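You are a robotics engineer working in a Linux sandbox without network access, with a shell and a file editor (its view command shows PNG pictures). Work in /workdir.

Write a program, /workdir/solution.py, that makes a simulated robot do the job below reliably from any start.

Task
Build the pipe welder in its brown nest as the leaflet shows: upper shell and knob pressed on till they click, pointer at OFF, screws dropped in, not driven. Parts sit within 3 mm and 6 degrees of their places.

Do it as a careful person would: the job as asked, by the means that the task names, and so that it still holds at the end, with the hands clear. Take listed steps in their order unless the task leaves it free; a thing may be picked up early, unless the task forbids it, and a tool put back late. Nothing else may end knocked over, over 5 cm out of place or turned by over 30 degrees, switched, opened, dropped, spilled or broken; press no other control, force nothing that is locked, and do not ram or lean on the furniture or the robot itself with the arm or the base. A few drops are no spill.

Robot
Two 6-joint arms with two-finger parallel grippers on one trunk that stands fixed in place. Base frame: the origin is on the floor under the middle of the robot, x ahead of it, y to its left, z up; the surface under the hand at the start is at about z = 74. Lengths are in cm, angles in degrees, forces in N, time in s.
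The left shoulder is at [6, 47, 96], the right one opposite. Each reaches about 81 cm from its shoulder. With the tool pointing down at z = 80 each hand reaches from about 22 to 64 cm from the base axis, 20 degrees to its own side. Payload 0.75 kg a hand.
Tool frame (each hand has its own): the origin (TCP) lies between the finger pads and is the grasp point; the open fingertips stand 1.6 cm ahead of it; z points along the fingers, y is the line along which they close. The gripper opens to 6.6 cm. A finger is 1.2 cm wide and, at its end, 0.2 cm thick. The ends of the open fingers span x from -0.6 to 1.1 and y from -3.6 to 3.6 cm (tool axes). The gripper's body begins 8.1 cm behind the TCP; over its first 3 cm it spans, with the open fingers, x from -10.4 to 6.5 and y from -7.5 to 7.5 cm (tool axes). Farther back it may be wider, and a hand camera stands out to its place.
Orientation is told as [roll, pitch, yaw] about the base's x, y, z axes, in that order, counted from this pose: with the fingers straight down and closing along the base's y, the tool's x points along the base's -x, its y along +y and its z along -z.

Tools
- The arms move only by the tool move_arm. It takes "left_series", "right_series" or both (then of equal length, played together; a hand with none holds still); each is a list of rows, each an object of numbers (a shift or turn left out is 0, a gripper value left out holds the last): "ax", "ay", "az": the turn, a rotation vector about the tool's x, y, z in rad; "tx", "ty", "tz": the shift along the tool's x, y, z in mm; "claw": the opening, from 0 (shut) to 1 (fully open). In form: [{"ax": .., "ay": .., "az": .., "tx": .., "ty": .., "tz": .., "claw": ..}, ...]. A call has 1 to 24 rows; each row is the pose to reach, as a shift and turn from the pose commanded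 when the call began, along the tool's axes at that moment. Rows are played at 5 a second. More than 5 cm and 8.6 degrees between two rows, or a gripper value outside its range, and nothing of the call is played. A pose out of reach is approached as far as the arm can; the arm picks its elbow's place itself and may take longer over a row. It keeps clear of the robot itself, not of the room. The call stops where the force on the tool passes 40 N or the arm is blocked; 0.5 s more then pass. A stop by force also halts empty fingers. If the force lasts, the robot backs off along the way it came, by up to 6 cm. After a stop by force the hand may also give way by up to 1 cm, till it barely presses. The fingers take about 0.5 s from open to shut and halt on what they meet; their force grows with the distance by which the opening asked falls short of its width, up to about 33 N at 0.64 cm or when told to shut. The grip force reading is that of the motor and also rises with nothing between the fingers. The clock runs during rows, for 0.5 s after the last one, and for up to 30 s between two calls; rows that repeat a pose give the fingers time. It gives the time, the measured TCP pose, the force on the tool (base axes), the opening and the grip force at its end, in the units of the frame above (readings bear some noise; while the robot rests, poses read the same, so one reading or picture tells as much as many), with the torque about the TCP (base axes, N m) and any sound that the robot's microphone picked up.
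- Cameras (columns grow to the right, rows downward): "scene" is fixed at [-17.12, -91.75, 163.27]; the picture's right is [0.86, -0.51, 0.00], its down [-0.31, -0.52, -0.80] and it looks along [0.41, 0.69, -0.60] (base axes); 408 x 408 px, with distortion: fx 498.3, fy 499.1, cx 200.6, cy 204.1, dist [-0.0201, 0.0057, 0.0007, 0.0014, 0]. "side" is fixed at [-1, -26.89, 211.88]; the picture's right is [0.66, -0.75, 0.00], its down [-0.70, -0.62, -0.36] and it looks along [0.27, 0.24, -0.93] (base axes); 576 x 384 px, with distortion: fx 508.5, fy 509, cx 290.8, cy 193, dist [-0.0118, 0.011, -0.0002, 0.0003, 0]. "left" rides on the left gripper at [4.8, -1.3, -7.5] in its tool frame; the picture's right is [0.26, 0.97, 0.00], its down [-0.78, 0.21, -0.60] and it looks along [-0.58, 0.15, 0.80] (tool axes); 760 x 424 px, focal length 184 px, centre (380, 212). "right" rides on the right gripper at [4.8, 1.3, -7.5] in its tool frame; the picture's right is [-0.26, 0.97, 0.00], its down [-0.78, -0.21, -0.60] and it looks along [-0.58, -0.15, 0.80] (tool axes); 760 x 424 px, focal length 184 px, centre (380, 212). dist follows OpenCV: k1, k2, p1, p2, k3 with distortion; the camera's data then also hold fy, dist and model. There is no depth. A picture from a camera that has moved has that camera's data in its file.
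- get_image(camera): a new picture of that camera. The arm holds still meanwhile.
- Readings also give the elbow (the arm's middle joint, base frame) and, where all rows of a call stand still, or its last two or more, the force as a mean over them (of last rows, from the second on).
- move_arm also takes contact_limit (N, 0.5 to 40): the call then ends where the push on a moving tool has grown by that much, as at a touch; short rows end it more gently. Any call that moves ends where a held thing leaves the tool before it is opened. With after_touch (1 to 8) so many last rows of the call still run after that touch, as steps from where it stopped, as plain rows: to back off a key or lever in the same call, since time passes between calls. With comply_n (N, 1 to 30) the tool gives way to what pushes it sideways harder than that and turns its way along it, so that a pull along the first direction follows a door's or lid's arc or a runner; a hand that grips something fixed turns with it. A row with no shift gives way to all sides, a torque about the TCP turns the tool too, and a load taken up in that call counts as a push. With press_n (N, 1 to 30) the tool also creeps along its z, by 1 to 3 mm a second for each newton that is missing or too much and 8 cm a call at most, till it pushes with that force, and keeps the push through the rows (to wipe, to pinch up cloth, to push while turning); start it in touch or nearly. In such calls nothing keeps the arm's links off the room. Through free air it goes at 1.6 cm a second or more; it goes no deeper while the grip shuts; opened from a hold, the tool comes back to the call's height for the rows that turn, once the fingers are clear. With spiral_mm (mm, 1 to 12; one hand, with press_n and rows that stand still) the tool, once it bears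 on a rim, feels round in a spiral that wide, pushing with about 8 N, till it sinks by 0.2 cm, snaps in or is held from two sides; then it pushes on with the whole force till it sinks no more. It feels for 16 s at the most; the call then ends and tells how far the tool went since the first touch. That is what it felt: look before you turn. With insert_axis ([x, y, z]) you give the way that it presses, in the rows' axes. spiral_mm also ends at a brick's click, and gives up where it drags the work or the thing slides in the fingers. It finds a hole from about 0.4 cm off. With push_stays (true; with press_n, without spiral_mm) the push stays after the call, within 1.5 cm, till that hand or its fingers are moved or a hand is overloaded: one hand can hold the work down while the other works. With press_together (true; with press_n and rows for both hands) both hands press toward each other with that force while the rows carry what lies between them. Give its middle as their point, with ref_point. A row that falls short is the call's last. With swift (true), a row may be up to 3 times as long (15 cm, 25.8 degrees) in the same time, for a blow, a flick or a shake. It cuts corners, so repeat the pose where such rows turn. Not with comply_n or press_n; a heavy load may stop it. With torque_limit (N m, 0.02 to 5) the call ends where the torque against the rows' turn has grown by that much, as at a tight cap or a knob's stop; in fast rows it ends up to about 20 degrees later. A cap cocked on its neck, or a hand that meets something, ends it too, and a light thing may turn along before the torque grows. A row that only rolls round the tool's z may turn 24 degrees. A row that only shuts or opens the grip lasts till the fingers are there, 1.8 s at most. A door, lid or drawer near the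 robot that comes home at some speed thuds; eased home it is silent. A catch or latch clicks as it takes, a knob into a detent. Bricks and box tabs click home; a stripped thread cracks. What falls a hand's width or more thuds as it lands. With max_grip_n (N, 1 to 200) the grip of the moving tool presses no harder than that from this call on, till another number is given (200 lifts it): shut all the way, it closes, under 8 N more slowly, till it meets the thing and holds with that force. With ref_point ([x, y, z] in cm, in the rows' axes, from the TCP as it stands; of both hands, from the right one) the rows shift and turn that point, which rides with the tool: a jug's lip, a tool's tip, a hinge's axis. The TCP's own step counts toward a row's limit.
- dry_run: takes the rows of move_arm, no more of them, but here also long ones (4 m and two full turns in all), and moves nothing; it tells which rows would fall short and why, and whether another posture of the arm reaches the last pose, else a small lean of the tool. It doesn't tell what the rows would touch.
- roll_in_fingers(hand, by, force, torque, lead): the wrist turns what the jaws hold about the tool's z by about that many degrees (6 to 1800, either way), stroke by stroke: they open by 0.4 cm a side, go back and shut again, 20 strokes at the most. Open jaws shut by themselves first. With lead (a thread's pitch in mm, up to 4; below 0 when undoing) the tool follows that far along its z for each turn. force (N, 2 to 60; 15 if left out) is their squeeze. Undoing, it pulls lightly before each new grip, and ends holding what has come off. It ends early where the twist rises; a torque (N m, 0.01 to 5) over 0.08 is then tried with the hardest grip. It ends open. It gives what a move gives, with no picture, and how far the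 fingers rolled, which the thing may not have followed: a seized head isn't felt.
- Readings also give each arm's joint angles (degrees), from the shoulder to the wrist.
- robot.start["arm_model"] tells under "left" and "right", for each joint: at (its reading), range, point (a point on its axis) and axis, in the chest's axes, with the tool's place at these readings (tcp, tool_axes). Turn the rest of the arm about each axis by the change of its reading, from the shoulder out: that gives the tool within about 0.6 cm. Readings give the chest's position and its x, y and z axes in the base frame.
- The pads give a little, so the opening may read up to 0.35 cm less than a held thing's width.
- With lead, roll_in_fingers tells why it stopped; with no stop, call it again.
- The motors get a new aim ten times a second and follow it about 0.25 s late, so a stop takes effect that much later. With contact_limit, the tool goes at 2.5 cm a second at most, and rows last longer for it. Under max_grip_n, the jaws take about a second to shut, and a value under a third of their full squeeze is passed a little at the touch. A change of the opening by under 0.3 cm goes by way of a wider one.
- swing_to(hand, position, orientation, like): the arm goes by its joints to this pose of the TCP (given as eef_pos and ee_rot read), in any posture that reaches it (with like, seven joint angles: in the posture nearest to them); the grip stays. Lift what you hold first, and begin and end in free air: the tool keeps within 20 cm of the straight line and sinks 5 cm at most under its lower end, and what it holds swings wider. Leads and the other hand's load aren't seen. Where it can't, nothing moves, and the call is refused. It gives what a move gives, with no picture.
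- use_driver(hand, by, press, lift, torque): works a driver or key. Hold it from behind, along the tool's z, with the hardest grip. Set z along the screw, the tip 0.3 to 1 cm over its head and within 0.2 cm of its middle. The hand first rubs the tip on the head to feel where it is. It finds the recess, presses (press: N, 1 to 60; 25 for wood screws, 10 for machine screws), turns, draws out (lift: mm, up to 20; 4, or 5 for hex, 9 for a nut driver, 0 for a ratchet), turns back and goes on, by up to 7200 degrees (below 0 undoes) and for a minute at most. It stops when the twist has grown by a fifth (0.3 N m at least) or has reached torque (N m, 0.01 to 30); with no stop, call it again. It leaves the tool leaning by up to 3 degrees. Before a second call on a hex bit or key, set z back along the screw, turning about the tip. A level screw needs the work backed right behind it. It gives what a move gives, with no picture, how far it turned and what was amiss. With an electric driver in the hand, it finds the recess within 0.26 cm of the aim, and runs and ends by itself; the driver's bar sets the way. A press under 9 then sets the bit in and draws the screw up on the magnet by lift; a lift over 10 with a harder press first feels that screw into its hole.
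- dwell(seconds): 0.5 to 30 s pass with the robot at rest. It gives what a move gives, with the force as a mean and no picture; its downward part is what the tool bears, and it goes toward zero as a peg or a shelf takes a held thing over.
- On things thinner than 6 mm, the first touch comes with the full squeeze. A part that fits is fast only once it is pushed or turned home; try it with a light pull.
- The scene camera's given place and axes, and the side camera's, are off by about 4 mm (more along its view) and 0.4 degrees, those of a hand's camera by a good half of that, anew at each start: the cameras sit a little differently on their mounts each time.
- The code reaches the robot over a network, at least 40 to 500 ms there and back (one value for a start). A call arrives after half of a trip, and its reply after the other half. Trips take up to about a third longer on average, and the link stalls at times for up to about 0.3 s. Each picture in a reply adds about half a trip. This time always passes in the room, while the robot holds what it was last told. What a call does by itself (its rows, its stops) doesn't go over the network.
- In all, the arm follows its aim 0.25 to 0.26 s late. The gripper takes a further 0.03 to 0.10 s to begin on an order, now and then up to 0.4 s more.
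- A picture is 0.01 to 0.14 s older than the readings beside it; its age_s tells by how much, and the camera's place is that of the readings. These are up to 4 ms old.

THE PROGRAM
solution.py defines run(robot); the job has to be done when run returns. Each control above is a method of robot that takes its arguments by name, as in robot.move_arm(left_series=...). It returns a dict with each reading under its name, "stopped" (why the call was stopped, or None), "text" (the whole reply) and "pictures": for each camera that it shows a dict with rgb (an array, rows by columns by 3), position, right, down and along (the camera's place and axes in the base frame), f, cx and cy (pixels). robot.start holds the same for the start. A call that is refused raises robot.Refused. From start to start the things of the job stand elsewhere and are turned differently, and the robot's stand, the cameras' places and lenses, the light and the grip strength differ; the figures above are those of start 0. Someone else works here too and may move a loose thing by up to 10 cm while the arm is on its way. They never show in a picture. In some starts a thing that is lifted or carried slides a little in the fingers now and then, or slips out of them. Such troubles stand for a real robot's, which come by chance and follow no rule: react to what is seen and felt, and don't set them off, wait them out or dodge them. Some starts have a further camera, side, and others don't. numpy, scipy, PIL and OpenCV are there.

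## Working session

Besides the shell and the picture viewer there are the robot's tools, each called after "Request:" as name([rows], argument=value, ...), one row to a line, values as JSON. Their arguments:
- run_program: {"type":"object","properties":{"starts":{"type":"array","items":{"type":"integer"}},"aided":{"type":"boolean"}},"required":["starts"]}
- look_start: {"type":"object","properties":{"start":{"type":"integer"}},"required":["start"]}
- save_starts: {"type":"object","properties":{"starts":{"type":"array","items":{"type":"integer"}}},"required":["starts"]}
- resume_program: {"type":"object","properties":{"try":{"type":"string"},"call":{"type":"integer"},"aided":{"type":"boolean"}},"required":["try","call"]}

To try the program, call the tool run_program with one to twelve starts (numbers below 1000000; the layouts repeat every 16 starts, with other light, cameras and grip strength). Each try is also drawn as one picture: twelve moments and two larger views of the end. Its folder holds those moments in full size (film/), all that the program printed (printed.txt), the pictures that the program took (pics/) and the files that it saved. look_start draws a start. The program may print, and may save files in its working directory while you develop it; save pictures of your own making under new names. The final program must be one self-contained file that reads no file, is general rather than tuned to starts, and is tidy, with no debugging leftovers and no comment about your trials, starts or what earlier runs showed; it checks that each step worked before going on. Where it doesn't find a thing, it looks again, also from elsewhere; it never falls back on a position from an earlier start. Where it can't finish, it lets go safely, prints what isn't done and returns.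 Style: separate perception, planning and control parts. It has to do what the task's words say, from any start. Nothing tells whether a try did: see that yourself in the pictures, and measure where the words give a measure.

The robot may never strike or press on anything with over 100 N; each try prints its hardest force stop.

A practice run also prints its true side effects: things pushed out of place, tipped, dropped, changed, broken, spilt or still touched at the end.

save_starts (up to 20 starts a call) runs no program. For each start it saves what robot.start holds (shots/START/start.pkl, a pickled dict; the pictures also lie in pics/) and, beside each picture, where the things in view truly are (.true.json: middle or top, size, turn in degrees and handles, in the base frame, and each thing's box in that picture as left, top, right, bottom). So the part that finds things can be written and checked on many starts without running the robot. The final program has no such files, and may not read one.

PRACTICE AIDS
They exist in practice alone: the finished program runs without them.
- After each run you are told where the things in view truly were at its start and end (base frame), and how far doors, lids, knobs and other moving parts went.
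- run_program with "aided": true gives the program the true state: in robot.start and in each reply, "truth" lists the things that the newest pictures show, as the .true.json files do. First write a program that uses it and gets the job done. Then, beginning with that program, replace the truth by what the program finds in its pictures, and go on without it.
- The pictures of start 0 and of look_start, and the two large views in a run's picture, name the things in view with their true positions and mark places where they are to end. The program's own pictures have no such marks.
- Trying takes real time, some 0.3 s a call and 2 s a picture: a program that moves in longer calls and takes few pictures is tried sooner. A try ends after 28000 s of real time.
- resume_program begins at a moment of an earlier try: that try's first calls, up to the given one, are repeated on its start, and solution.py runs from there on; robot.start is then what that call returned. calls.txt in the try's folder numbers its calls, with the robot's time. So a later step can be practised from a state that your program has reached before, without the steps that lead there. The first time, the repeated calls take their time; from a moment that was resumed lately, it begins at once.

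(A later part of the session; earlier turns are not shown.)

Request:
run_program(starts=[0,1,4,6,8,10,12,13])

```text
start 0: the program ran to its end; ended at 148 s after 75 calls; force stops 0; side effects: none; picture: runs/012_start0/film.png
truly, at the start (base frame, cm): lower shell middle [32.2, 34.4, 74.9], turned -92.0 degrees; heater unit middle [55.9, 24.5, 75.8], turned 88.0 degrees; green indicator middle [47.7, -21.6, 76.2], turned -90.0 degrees; red indicator middle [47.7, -26.2, 76.2], turned -90.0 degrees; lamp keeper middle [28.6, -10.1, 74.6], turned -45.0 degrees; shaft bush middle [42.8, -27.2, 74.6], turned -102.0 degrees; dial thermostat middle [55.0, -13.7, 76.1], turned -174.0 degrees; terminal block middle [63.6, -31.3, 75.0], turned 81.0 degrees; blue capacitor middle [35.0, -38.5, 75.0], turned -126.0 degrees; rocker switch middle [41.3, -18.4, 74.8], turned -116.0 degrees; mains inlet middle [60.5, -11.7, 74.8], turned 171.0 degrees; mica shield middle [58.4, -33.0, 76.0], turned -90.0 degrees; upper shell middle [34.9, -28.7, 74.9], turned -90.0 degrees; pointer knob middle [52.2, -37.9, 75.4], turned 94.0 degrees; leaflet middle [74.7, 7.3, 87.3], turned -87.0 degrees
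truly, at the end (base frame, cm): lower shell middle [32.2, 34.4, 74.9], turned -92.0 degrees; heater unit middle [55.9, 24.5, 75.8], turned 88.0 degrees; lamp keeper middle [28.6, -10.1, 74.6], turned -45.0 degrees; shaft bush middle [42.8, -27.2, 74.6], turned -102.0 degrees; dial thermostat middle [55.0, -13.7, 76.1], turned -174.0 degrees; terminal block middle [63.6, -31.3, 75.0], turned 81.0 degrees; blue capacitor middle [35.0, -38.5, 75.0], turned -126.0 degrees; rocker switch middle [41.3, -18.4, 74.8], turned -116.0 degrees; mains inlet middle [60.5, -11.7, 74.8], turned 171.0 degrees; mica shield middle [58.4, -33.0, 76.0], turned -90.0 degrees; shell screw middle [57.7, 9.0, 75.7], turned -90.0 degrees; shell screw middle [57.7, 5.5, 75.7], turned -90.0 degrees; shell screw middle [57.7, 2.0, 75.7], turned -90.0 degrees; upper shell middle [34.9, -28.7, 74.9], turned -90.0 degrees; pointer knob middle [52.2, -37.9, 75.4], turned 94.0 degrees; black test lead middle [38.7, -52.6, 74.2]

start 1: the program ran to its end; ended at 141 s after 75 calls; force stops 0; side effects: none; picture: runs/012_start1/film.png
truly, at the start (base frame, cm): lower shell middle [31.7, 28.6, 74.9], turned -90.0 degrees; heater unit middle [48.3, 17.2, 75.8], turned -42.0 degrees; green indicator middle [42.7, -26.6, 76.2], turned -90.0 degrees; red indicator middle [42.7, -31.2, 76.2], turned -90.0 degrees; lamp keeper middle [31.9, -37.4, 74.6], turned -10.0 degrees; shaft bush middle [48.3, -24.5, 75.2], turned 22.0 degrees; dial thermostat middle [58.2, -8.1, 76.1], turned 19.0 degrees; terminal block middle [24.6, -11.0, 75.0], turned -118.0 degrees; blue capacitor middle [58.0, -38.3, 74.4], turned -12.0 degrees; rocker switch middle [64.6, -31.5, 74.8],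 turned -14.0 degrees; mains inlet middle [49.8, -28.5, 75.4], turned 2.0 degrees; mica shield middle [53.4, -38.0, 76.0], turned -90.0 degrees; upper shell middle [28.5, -25.6, 74.9], turned 85.0 degrees; pointer knob middle [45.1, -35.5, 75.4], turned -10.0 degrees; black test plug middle [47.1, -55.0, 74.6], turned -90.0 degrees; leaflet middle [72.6, -1.2, 87.3], turned -89.0 degrees
truly, at the end (base frame, cm): lower shell middle [31.7, 28.6, 74.9], turned -90.0 degrees; heater unit middle [48.3, 17.2, 75.8], turned -42.0 degrees; green indicator middle [42.7, -26.6, 76.2], turned -90.0 degrees; lamp keeper middle [31.9, -37.4, 74.6], turned -10.0 degrees; shaft bush middle [48.3, -24.5, 75.2], turned 22.0 degrees; dial thermostat middle [58.2, -8.1, 76.1], turned 19.0 degrees; terminal block middle [24.6, -11.0, 75.0], turned -118.0 degrees; blue capacitor middle [58.0, -38.3, 74.4], turned -12.0 degrees; rocker switch middle [64.6, -31.5, 74.8], turned -14.0 degrees; mains inlet middle [49.8, -28.5, 75.4], turned 2.0 degrees; mica shield middle [53.4, -38.0, 76.0], turned -90.0 degrees; upper shell middle [28.5, -25.6, 74.9], turned 85.0 degrees; pointer knob middle [45.1, -35.5, 75.4], turned -10.0 degrees; black test lead middle [33.7, -57.6, 74.2]; black test plug middle [47.1, -55.0, 74.6], turned -90.0 degrees; green test lead middle [33.7, -68.4, 74.2]

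start 4: the program ran to its end; ended at 142 s after 77 calls; force stops 0; side effects: none; picture: runs/012_start4/film.png
truly, at the start (base frame, cm): lower shell middle [34.2, 28.7, 74.9], turned -173.0 degrees; heater unit middle [54.2, 30.2, 76.1], turned -12.0 degrees; lamp keeper middle [32.3, -11.8, 74.6], turned 73.0 degrees; shaft bush middle [52.3, -36.7, 75.2], turned -106.0 degrees; dial thermostat middle [54.1, -29.6, 76.7], turned 165.0 degrees; terminal block middle [54.1, -21.4, 75.0], turned -92.0 degrees; blue capacitor middle [66.3, -30.9, 75.0], turned -29.0 degrees; rocker switch middle [75.3, -32.5, 74.8], turned -171.0 degrees; mains inlet middle [43.3, -31.0, 74.8], turned 84.0 degrees; mica shield middle [58.4, -38.0, 76.0], turned -90.0 degrees; upper shell middle [34.1, -30.9, 74.9], turned -89.0 degrees; pointer knob middle [41.1, -42.7, 74.8], turned -174.0 degrees
truly, at the end (base frame, cm): lower shell middle [34.2, 28.7, 74.9], turned -173.0 degrees; heater unit middle [54.2, 30.2, 76.1], turned -12.0 degrees; lamp keeper middle [32.3, -11.8, 74.6], turned 73.0 degrees; shaft bush middle [52.3, -36.7, 75.2], turned -106.0 degrees; dial thermostat middle [54.1, -29.6, 76.7], turned 165.0 degrees; terminal block middle [54.1, -21.4, 75.0], turned -92.0 degrees; blue capacitor middle [66.3, -30.9, 75.0], turned -29.0 degrees; rocker switch middle [75.3, -32.5, 74.8], turned -171.0 degrees; mains inlet middle [43.3, -31.0, 74.8], turned 84.0 degrees; mica shield middle [58.4, -38.0, 76.0], turned -90.0 degrees; shell screw middle [57.7, 4.0, 75.7], turned -90.0 degrees; upper shell middle [34.1, -30.9, 74.9], turned -89.0 degrees; pointer knob middle [41.1, -42.7, 74.8], turned -174.0 degrees; black test lead middle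 [38.7, -57.6, 74.2]; green test lead middle [38.7, -68.4, 74.2]; black test plug middle [52.1, -55.0, 74.6], turned -90.0 degrees

start 6: the program ran to its end; ended at 155 s after 75 calls; force stops 0; side effects: none; picture: runs/012_start6/film.png
truly, at the start (base frame, cm): lower shell middle [31.3, 42.9, 74.9], turned 2.0 degrees; heater unit middle [54.7, 29.2, 75.8], turned 83.0 degrees; green indicator middle [42.7, -26.6, 76.2], turned -90.0 degrees; red indicator middle [42.7, -31.2, 76.2], turned -90.0 degrees; lamp keeper middle [50.4, -18.8, 74.6], turned 121.0 degrees; shaft bush middle [62.0, -29.9, 74.6], turned 126.0 degrees; dial thermostat middle [56.6, -18.9, 76.1], turned 59.0 degrees; terminal block middle [46.5, -29.4, 75.6], turned -26.0 degrees; blue capacitor middle [25.9, -22.7, 75.0], turned -132.0 degrees; rocker switch middle [43.2, -23.4, 75.2], turned -30.0 degrees; mains inlet middle [60.8, -34.4, 74.8], turned 5.0 degrees; mica shield middle [53.4, -38.0, 76.0], turned -90.0 degrees; upper shell middle [28.5, -33.3, 74.9], turned -87.0 degrees; pointer knob middle [33.3, -44.3, 74.8], turned -160.0 degrees; leaflet middle [70.6, -2.9, 87.3], turned -89.0 degrees; black test plug middle [47.1, -55.0, 74.6], turned -90.0 degrees
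truly, at the end (base frame, cm): lower shell middle [31.3, 42.9, 74.9], turned 2.0 degrees; heater unit middle [54.7, 29.2, 75.8], turned 83.0 degrees; lamp keeper middle [50.4, -18.8, 74.6], turned 121.0 degrees; shaft bush middle [62.0, -29.9, 74.6], turned 126.0 degrees; dial thermostat middle [56.6, -18.9, 76.1], turned 59.0 degrees; terminal block middle [46.5, -29.4, 75.6], turned -26.0 degrees; blue capacitor middle [25.9, -22.7, 75.0], turned -132.0 degrees; rocker switch middle [43.2, -23.4, 75.2], turned -30.0 degrees; mains inlet middle [60.8, -34.4, 74.8], turned 5.0 degrees; mica shield middle [53.4, -38.0, 76.0], turned -90.0 degrees; shell screw middle [52.7, -6.5, 75.7], turned -90.0 degrees; upper shell middle [28.5, -33.3, 74.9], turned -87.0 degrees; pointer knob middle [33.3, -44.3, 74.8], turned -160.0 degrees; black test lead middle [33.7, -57.6, 74.2]; black test plug middle [47.1, -55.0, 74.6], turned -90.0 degrees; green test lead middle [33.7, -68.4, 74.2]

start 8: the program ran to its end; ended at 140 s after 76 calls; force stops 0; side effects: none; picture: runs/012_start8/film.png
truly, at the start (base frame, cm): lower shell middle [30.8, 32.6, 74.9], turned 174.0 degrees; heater unit middle [36.4, 15.2, 75.9], turned 8.0 degrees; green indicator middle [42.7, -36.6, 76.2], turned -90.0 degrees; red indicator middle [42.7, -41.2, 76.2], turned -90.0 degrees; lamp keeper middle [25.5, -29.7, 74.6], turned -149.0 degrees; shaft bush middle [63.3, -46.6, 74.6], turned -110.0 degrees; dial thermostat middle [38.3, -51.1, 76.4], turned 112.0 degrees; terminal block middle [61.8, -31.3, 75.0], turned 74.0 degrees; blue capacitor middle [52.2, -26.8, 75.0], turned 19.0 degrees; rocker switch middle [57.4, -36.9, 75.1], turned -45.0 degrees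; mains inlet middle [25.4, -20.0, 74.8], turned 70.0 degrees; mica shield middle [53.4, -48.0, 76.0], turned -90.0 degrees; upper shell middle [29.2, -43.3, 74.9], turned -89.0 degrees; pointer knob middle [47.4, -52.7, 75.4], turned -164.0 degrees; leaflet middle [69.6, -5.0, 87.3], turned -80.0 degrees; black test plug middle [47.1, -65.0, 74.6], turned -90.0 degrees
truly, at the end (base frame, cm): lower shell middle [30.8, 32.6, 74.9], turned 174.0 degrees; heater unit middle [36.4, 15.2, 75.9], turned 8.0 degrees; green indicator middle [42.7, -36.6, 76.2], turned -90.0 degrees; red indicator middle [42.7, -41.2, 76.2], turned -90.0 degrees; lamp keeper middle [25.5, -29.7, 74.6], turned -149.0 degrees; shaft bush middle [63.3, -46.6, 74.6], turned -110.0 degrees; dial thermostat middle [38.3, -51.1, 76.4], turned 112.0 degrees; terminal block middle [61.8, -31.3, 75.0], turned 74.0 degrees; blue capacitor middle [52.2, -26.8, 75.0], turned 19.0 degrees; rocker switch middle [57.4, -36.9, 75.1], turned -45.0 degrees; mains inlet middle [25.4, -20.0, 74.8], turned 70.0 degrees; mica shield middle [53.4, -48.0, 76.0], turned -90.0 degrees; upper shell middle [29.2, -43.3, 74.9], turned -89.0 degrees; pointer knob middle [47.4, -52.7, 75.4], turned -164.0 degrees; black test lead middle [33.7, -67.6, 74.2]; black test plug middle [47.1, -65.0, 74.6], turned -90.0 degrees

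start 10: the program ran to its end; ended at 163 s after 76 calls; force stops 0; side effects: none; picture: runs/012_start10/film.png
truly, at the start (base frame, cm): lower shell middle [33.0, 40.2, 74.9], turned -102.0 degrees; heater unit middle [55.0, 22.7, 75.8], turned -65.0 degrees; green indicator middle [47.7, -21.6, 76.2], turned -90.0 degrees; red indicator middle [47.7, -26.2, 76.2], turned -90.0 degrees; lamp keeper middle [61.5, -12.2, 74.6], turned 168.0 degrees; shaft bush middle [62.9, -22.2, 74.6], turned -85.0 degrees; dial thermostat middle [53.5, -22.8, 76.7], turned -152.0 degrees; terminal block middle [51.4, -37.5, 75.6], turned -27.0 degrees; blue capacitor middle [55.0, -39.8, 74.4], turned 91.0 degrees; rocker switch middle [67.8, -37.8, 74.8], turned -177.0 degrees; mains inlet middle [30.3, -5.6, 74.8], turned -99.0 degrees; mica shield middle [58.4, -33.0, 76.0], turned -90.0 degrees; upper shell middle [34.0, -29.4, 74.9], turned -94.0 degrees; pointer knob middle [46.9, -31.0, 75.4], turned -126.0 degrees
truly, at the end (base frame, cm): lower shell middle [33.0, 40.2, 74.9], turned -102.0 degrees; heater unit middle [55.0, 22.7, 75.8], turned -65.0 degrees; lamp keeper middle [61.5, -12.2, 74.6], turned 168.0 degrees; shaft bush middle [62.9, -22.2, 74.6], turned -85.0 degrees; dial thermostat middle [53.5, -22.8, 76.7], turned -152.0 degrees; terminal block middle [51.4, -37.5, 75.6], turned -27.0 degrees; blue capacitor middle [55.0, -39.8, 74.4], turned 91.0 degrees; rocker switch middle [67.8, -37.8, 74.8], turned -177.0 degrees; mains inlet middle [30.3, -5.6, 74.8], turned -99.0 degrees; mica shield middle [58.4, -33.0, 76.0], turned -90.0 degrees; upper shell middle [34.0, -29.4, 74.9], turned -94.0 degrees; pointer knob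 middle [46.9, -31.0, 75.4], turned -126.0 degrees; black test lead middle [38.7, -52.6, 74.2]; green test lead middle [38.7, -63.4, 74.2]; black test plug middle [52.1, -50.0, 74.6], turned -90.0 degrees; black test plug middle [52.1, -55.2, 74.6], turned -90.0 degrees

start 12: the program ran to its end; ended at 139 s after 76 calls; force stops 0; side effects: none; picture: runs/012_start12/film.png
truly, at the start (base frame, cm): lower shell middle [35.7, 19.0, 74.9], turned -14.0 degrees; heater unit middle [53.4, 19.8, 76.1], turned -57.0 degrees; green indicator middle [47.7, -31.6, 76.2], turned -90.0 degrees; red indicator middle [47.7, -36.2, 76.2], turned -90.0 degrees; lamp keeper middle [61.0, -21.6, 74.6], turned -46.0 degrees; shaft bush middle [37.7, -49.6, 74.6], turned 154.0 degrees; dial thermostat middle [30.5, -24.9, 76.1], turned 86.0 degrees; terminal block middle [60.8, -3.3, 75.0], turned -87.0 degrees; blue capacitor middle [31.8, -20.4, 75.0], turned 176.0 degrees; rocker switch middle [30.8, 0.0, 74.8], turned -56.0 degrees; mains inlet middle [57.1, -27.5, 74.7], turned 75.0 degrees; mica shield middle [58.4, -43.0, 76.0], turned -90.0 degrees; upper shell middle [37.1, -39.5, 74.9], turned -88.0 degrees; pointer knob middle [52.4, -43.5, 75.4], turned 83.0 degrees
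truly, at the end (base frame, cm): lower shell middle [35.7, 19.0, 74.9], turned -14.0 degrees; heater unit middle [53.4, 19.8, 76.1], turned -57.0 degrees; lamp keeper middle [61.0, -21.6, 74.6], turned -46.0 degrees; shaft bush middle [37.7, -49.6, 74.6], turned 154.0 degrees; dial thermostat middle [30.5, -24.9, 76.1], turned 86.0 degrees; terminal block middle [60.8, -3.3, 75.0], turned -87.0 degrees; blue capacitor middle [31.8, -20.4, 75.0], turned 176.0 degrees; rocker switch middle [30.8, 0.0, 74.8], turned -56.0 degrees; mains inlet middle [57.1, -27.5, 74.7], turned 75.0 degrees; mica shield middle [58.4, -43.0, 76.0], turned -90.0 degrees; shell screw middle [57.7, -1.0, 75.7], turned -90.0 degrees; shell screw middle [57.7, -4.5, 75.7], turned -90.0 degrees; shell screw middle [57.7, -8.0, 75.7], turned -90.0 degrees; shell screw middle [57.7, -11.5, 75.7], turned -90.0 degrees; upper shell middle [37.1, -39.5, 74.9], turned -88.0 degrees; pointer knob middle [52.4, -43.5, 75.4], turned 83.0 degrees

start 13: the program ran to its end; ended at 132 s after 76 calls; force stops 0; side effects: none; picture: runs/012_start13/film.png
truly, at the start (base frame, cm): lower shell middle [30.4, 42.9, 74.9], turned 162.0 degrees; heater unit middle [47.2, 28.9, 76.3], turned 77.0 degrees; red indicator middle [42.7, -21.2, 76.2], turned -90.0 degrees; lamp keeper middle [55.6, -32.9, 75.2], turned 13.0 degrees; shaft bush middle [57.9, -19.0, 74.6], turned 93.0 degrees; dial thermostat middle [32.4, -34.1, 76.1], turned 49.0 degrees; terminal block middle [61.2, -19.9, 75.0], turned 91.0 degrees; blue capacitor middle [42.4, -12.2, 74.4], turned 8.0 degrees; rocker switch middle [62.0, -27.0, 74.8], turned -98.0 degrees; mains inlet middle [57.6, -28.5,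 75.1], turned -94.0 degrees; mica shield middle [53.4, -28.0, 76.0], turned -90.0 degrees; upper shell middle [27.0, -22.9, 74.9], turned -91.0 degrees; pointer knob middle [40.3, -30.1, 75.4], turned 73.0 degrees
truly, at the end (base frame, cm): lower shell middle [30.4, 42.9, 74.9], turned 162.0 degrees; heater unit middle [47.2, 28.9, 76.3], turned 77.0 degrees; lamp keeper middle [55.6, -32.9, 75.2], turned 13.0 degrees; shaft bush middle [57.9, -19.0, 74.6], turned 93.0 degrees; dial thermostat middle [32.4, -34.1, 76.1], turned 49.0 degrees; terminal block middle [61.2, -19.9, 75.0], turned 91.0 degrees; blue capacitor middle [42.4, -12.2, 74.4], turned 8.0 degrees; rocker switch middle [62.0, -27.0, 74.8], turned -98.0 degrees; mains inlet middle [57.6, -28.5, 75.1], turned -94.0 degrees; mica shield middle [53.4, -28.0, 76.0], turned -90.0 degrees; upper shell middle [27.0, -22.9, 74.9], turned -91.0 degrees; pointer knob middle [40.3, -30.1, 75.4], turned 73.0 degrees; black test lead middle [33.7, -47.6, 74.2]; green test lead middle [33.7, -58.4, 74.2]; black test plug middle [47.1, -45.0, 74.6], turned -90.0 degrees; black test plug middle [47.1, -50.2, 74.6], turned -90.0 degrees
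```

```bash
cd /workdir; ls; wc -l src/* dev/*; ls runs v
```

```text
dev
pics
runs
shots
solution.py
src
start0
v
    209 src/a_geometry.py
    226 src/c_vision.py
     74 src/e_kinematics.py
      0 dev/__pycache__
      9 dev/an1.py
     19 dev/an2.py
     26 dev/an3.py
      8 dev/an4.py
     84 dev/base.py
     52 dev/lib.py
     49 dev/mosaic.py
      5 dev/o1.py
     21 dev/o2.py
     13 dev/s2.py
     21 dev/sheet.py
    816 total
runs:
002_start0
003_start6
004_start9
005_start9
006_start0
007_start0
007_start1
007_start2
008_start0
008_start2
009_start2
010_start3
010_start4
011_start4
011_start9
012_start0
012_start1
012_start10
012_start12
012_start13
012_start4
012_start6
012_start8

v:
a.png
b.png
c.png
leaflet.png
side0.png
side1.pngwc: dev/__pycache__: Is a directory
```

```bash
cd /workdir; cat src/a_geometry.py src/e_kinematics.py
```

```text
"""Assembles the pipe welder in its nest, following the leaflet's thirteen steps.

Lengths are in cm and angles in degrees. Poses are 4 x 4 matrices. The file has five parts:
geometry, the shapes of the things, perception, arm control, and planning with the job itself.
"""
import itertools

import cv2
import numpy as np
from scipy.spatial.transform import Rotation

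cv2.setNumThreads(1)

# ======================================================================================
# Geometry
# ======================================================================================

UP = np.array([0.0, 0.0, 1.0])


def pose(position=(0, 0, 0), rotation=None):
    matrix = np.eye(4)
    matrix[:3, 3] = position
    if rotation is not None:
        matrix[:3, :3] = rotation
    return matrix


def spin(vector):
    """The rotation matrix of a rotation vector in radians."""
    return cv2.Rodrigues(np.asarray(vector, float))[0]


def spin_vector(rotation):
    """The rotation vector, in radians, of a rotation matrix."""
    return Rotation.from_matrix(rotation[:3, :3]).as_rotvec()


def turn(axis, degrees):
    """The pose that turns about the axis 'x', 'y' or 'z', or about a given direction."""
    direction = np.eye(3)["xyz".index(axis)] if isinstance(axis, str) else unit(axis)
    return pose(rotation=spin(direction * np.radians(degrees)))


def flat_pose(x, y, z, yaw=0.0):
    return pose((x, y, z)) @ turn("z", yaw)


def inverse(matrix):
    rotation = matrix[:3, :3].T
    return pose(-rotation @ matrix[:3, 3], rotation)


def apply(matrix, points):
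    return np.asarray(points, float) @ matrix[:3, :3].T + matrix[:3, 3]


def unit(vectors):
    vectors = np.asarray(vectors, float)
    return vectors / np.maximum(np.linalg.norm(vectors, axis=-1, keepdims=True), 1e-12)


def length(vector):
    return float(np.linalg.norm(vector))


def nearest_rotation(matrix):
    left, _, right = np.linalg.svd(matrix)
    return left @ right


def angle_between(first, second):
    """The angle of the turn from one pose to another."""
    cosine = (np.trace(first[:3, :3].T @ second[:3, :3]) - 1) / 2
    return float(np.degrees(np.arccos(np.clip(cosine, -1, 1))))


def yaw_of(matrix):
    return float(np.degrees(np.arctan2(matrix[1, 0] - matrix[0, 1], matrix[0, 0] + matrix[1, 1])))


def lean_of(matrix):
    """The angle between a pose's z axis and the vertical."""
    return float(np.degrees(np.arccos(np.clip(matrix[2, 2], -1, 1))))


def wrap(degrees, period=360.0):
    return (degrees + period / 2) % period - period / 2


def nudged(matrix, step):
    """A pose shifted by step[:3] and turned about its own origin by step[3:] (outer axes)."""
    return pose(matrix[:3, 3] + step[:3], spin(step[3:]) @ matrix[:3, :3])


def difference(first, second):
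    """The step that nudges the first pose into the second."""
    return np.r_[second[:3, 3] - first[:3, 3], spin_vector(second[:3, :3] @ first[:3, :3].T)]


def shifted(matrix, shift):
    return pose(matrix[:3, 3] + shift, matrix[:3, :3])


def blend(first, second, share):
    return nudged(first, difference(first, second) * share)


def circle(x, y, radius, count=16):
    angles = np.arange(count) * 2 * np.pi / count
    return np.c_[x + radius * np.cos(angles), y + radius * np.sin(angles)]


def rectangle(x0, x1, y0, y1, corner=0.0):
    if not corner:
        return np.array([[x0, y0], [x1, y0], [x1, y1], [x0, y1]], float)
    centres = rectangle(x0 + corner, x1 - corner, y0 + corner, y1 - corner)
    angles = np.radians(180 + 90 * np.arange(4)[:, None] + np.linspace(0, 90, 4))
    return (centres[:, None] + corner * np.stack([np.cos(angles), np.sin(angles)], -1)).reshape(-1, 2)


def cross2(a, b):
    return a[..., 0] * b[..., 1] - a[..., 1] * b[..., 0]


def inset(outline, distance):
    """A counter-clockwise outline moved inward by a distance."""
    ahead = unit(np.roll(outline, -1, 0) - outline)[:, ::-1] * [-1, 1]
    behind = np.roll(ahead, 1, 0)
    return outline + distance * (ahead + behind) / (1 + np.sum(ahead * behind, 1))[:, None]


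def convex_pieces(outline):
    """Splits a counter-clockwise outline into triangles and convex quadrilaterals (as indices)."""
    left = list(range(len(outline)))
    pieces = []
    while len(left) > 2:
        for size, first in itertools.product((4, 3), range(len(left))):
            ear = [left[(first + k) % len(left)] for k in range(min(size, len(left)))]
            corners = outline[ear]
            sides = np.roll(corners, -1, 0) - corners
            others = outline[[k for k in left if k not in ear]]
            if (cross2(sides, np.roll(sides, -1, 0)) > -1e-9).all() and \
                    not (cross2(sides, others[:, None] - corners) > -1e-9).all(1).any():
                break
        pieces.append(ear + ear[-1:] * (4 - len(ear)))
        left = [k for k in left if k not in ear[1:-1]]
    return pieces


class Solid:
    """Coloured flat faces, and the lines on them that may show as edges in a picture."""

    def __init__(self, faces, colours, lines):
        self.faces = np.asarray(faces, float).reshape(-1, 4, 3)
        self.colours = np.broadcast_to(np.asarray(colours, float), (len(self.faces), 3))
        self.lines = np.asarray(lines, float).reshape(-1, 2, 3)
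        self.normals = unit(np.cross(self.faces[:, 2] - self.faces[:, 0], self.faces[:, 3] - self.faces[:, 1]))

    def __add__(self, other):
        return join([self, other])

    def moved(self, matrix):
        return Solid(apply(matrix, self.faces), self.colours, apply(matrix, self.lines))

    def at(self, x=0.0, y=0.0, z=0.0):
        return self.moved(pose((x, y, z)))

    def corners(self):
        return self.faces.reshape(-1, 3)


def join(solids):
    return Solid(np.concatenate([s.faces for s in solids]), np.concatenate([s.colours for s in solids]),
                 np.concatenate([s.lines for s in solids]))


def loft(layers, colour, caps=True):
    """The solid through a stack of (outline, height) layers, listed from its foot up its outside."""
    rings = np.array([np.c_[outline, np.broadcast_to(z, len(outline))] for outline, z in layers])
    ahead = np.roll(rings, -1, 1)
    faces = [np.stack([rings[:-1], ahead[:-1], ahead[1:], rings[1:]], 2).reshape(-1, 4, 3)]
    lines = [np.stack([rings, ahead], 2).reshape(-1, 2, 3), np.stack([rings[:-1], rings[1:]], 2).reshape(-1, 2, 3)]
    if caps:
        pieces = np.array(convex_pieces(rings[-1, :, :2]))
        faces += [rings[-1][pieces], rings[0][pieces[:, ::-1]]]
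    return Solid(np.concatenate(faces), colour, np.concatenate(lines))


def prism(outline, z0, z1, colour):
    return loft([(outline, z0), (outline, z1)], colour)


def block(x0, x1, y0, y1, z0, z1, colour, corner=0.0):
    return prism(rectangle(x0, x1, y0, y1, corner), z0, z1, colour)


def lathe(profile, colour, count=16):
    """The round solid with a profile of (radius, height) points."""
    return loft([(circle(0, 0, radius, count), z) for radius, z in profile], colour)


def fence(outer, inner, z0, z1, colour):
    return loft([(outer, z0), (outer, z1), (inner, z1), (inner, z0)], colour, caps=False)


def decal(outline, z, colour):
    ring = np.c_[outline, np.full(len(outline), z + 0.004)]
    return Solid(ring[np.array(convex_pieces(outline))], colour, np.stack([ring, np.roll(ring, -1, 0)], 1))
# ======================================================================================
# Control: the arms
# ======================================================================================

DOWN = np.diag([-1.0, 1.0, -1.0, 1.0])


def about_y(angle):
    c, s = np.cos(angle), np.sin(angle)
    return np.array([[c, 0, s], [0, 1, 0], [-s, 0, c]])


def about_z(angle):
    c, s = np.cos(angle), np.sin(angle)
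    return np.array([[c, -s, 0], [s, c, 0], [0, 0, 1]])


class Chain:
    """An arm's kinematics. Joints, in degrees: waist, shoulder, elbow, forearm roll, wrist, spin."""

    def __init__(self, model, chest):
        points = np.array(model["point"]) + np.round(chest)
        self.shoulder = points[1]
        upper = points[3] - points[1]
        self.upper, self.fore = length(upper), length(points[5] - points[3])
        self.hand = length(np.array(model["tcp"]) + np.round(chest) - points[5])
        self.crook = np.arctan2(length(upper[:2]), upper[2]) - np.radians(model["at"][1])
        self.limits = np.array(model["range"])[[0, 1, 3, 4, 5, 6]]

    def frames(self, joints):
        """The tool's pose, and a point on and the direction of each joint's axis."""
        q = np.radians(joints)
        waist = about_z(q[0])
        elbow = self.shoulder + self.upper * (waist @ about_y(q[1] + self.crook))[:, 2]
        fore = waist @ about_y(q[1] + q[2])
        wrist = elbow + self.fore * fore[:, 2]
        rolled = fore @ about_z(q[3])
        tool = rolled @ about_y(q[4]) @ about_z(q[5])
        points = np.array([self.shoulder, self.shoulder, elbow, wrist, wrist, wrist])
        axes = np.array([UP, waist[:, 1], waist[:, 1], fore[:, 2], rolled[:, 1], tool[:, 2]])
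        return pose(wrist + self.hand * tool[:, 2], tool), points, axes

    def forward(self, joints):
        return self.frames(joints)[0]

    def jacobian(self, joints):
        """The tool's shift (cm) and turn (rad) for one degree of each joint."""
        tool, points, axes = self.frames(joints)
        return np.radians(np.vstack([np.cross(axes, tool[:3, 3] - points).T, axes.T]))

    def stretch(self, tool):
        """How much nearer than its full reach the wrist stays to the shoulder."""
        return self.upper + self.fore - length(tool[:3, 3] - self.hand * tool[:3, 2] - self.shoulder)

    def solve(self, tool):
        """The joints that give a pose; for a pose out of reach, those of the stretched arm."""
        wrist = tool[:3, 3] - self.hand * tool[:3, 2] - self.shoulder
        cosine = (wrist @ wrist - self.upper ** 2 - self.fore ** 2) / (2 * self.upper * self.fore)
        bend = np.arccos(np.clip(cosine, -1, 1))
        waist = np.arctan2(wrist[1], wrist[0])
        upper = np.arctan2(length(wrist[:2]), wrist[2]) - np.arctan2(
            self.fore * np.sin(bend), self.upper + self.fore * np.cos(bend))
        rest = (about_z(waist) @ about_y(upper + bend)).T @ tool[:3, :3]
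        return np.degrees([waist, upper - self.crook, bend + self.crook, np.arctan2(rest[1, 2], rest[0, 2]),
                           np.arccos(np.clip(rest[2, 2], -1, 1)), np.arctan2(rest[2, 1], -rest[2, 0])])

    def reaches(self, tool, spare=0.8):
        """Whether a pose lies well inside the arm's range."""
        joints = self.solve(tool)
        return bool(self.stretch(tool) > spare and (joints > self.limits[:, 0] + 10).all()
                    and (joints < self.limits[:, 1] - 10).all() and joints[4] > 15 and abs(joints[3]) < 100)

    def bearing(self, point):
        return float(np.degrees(np.arctan2(point[1] - self.shoulder[1], point[0] - self.shoulder[0])))
```

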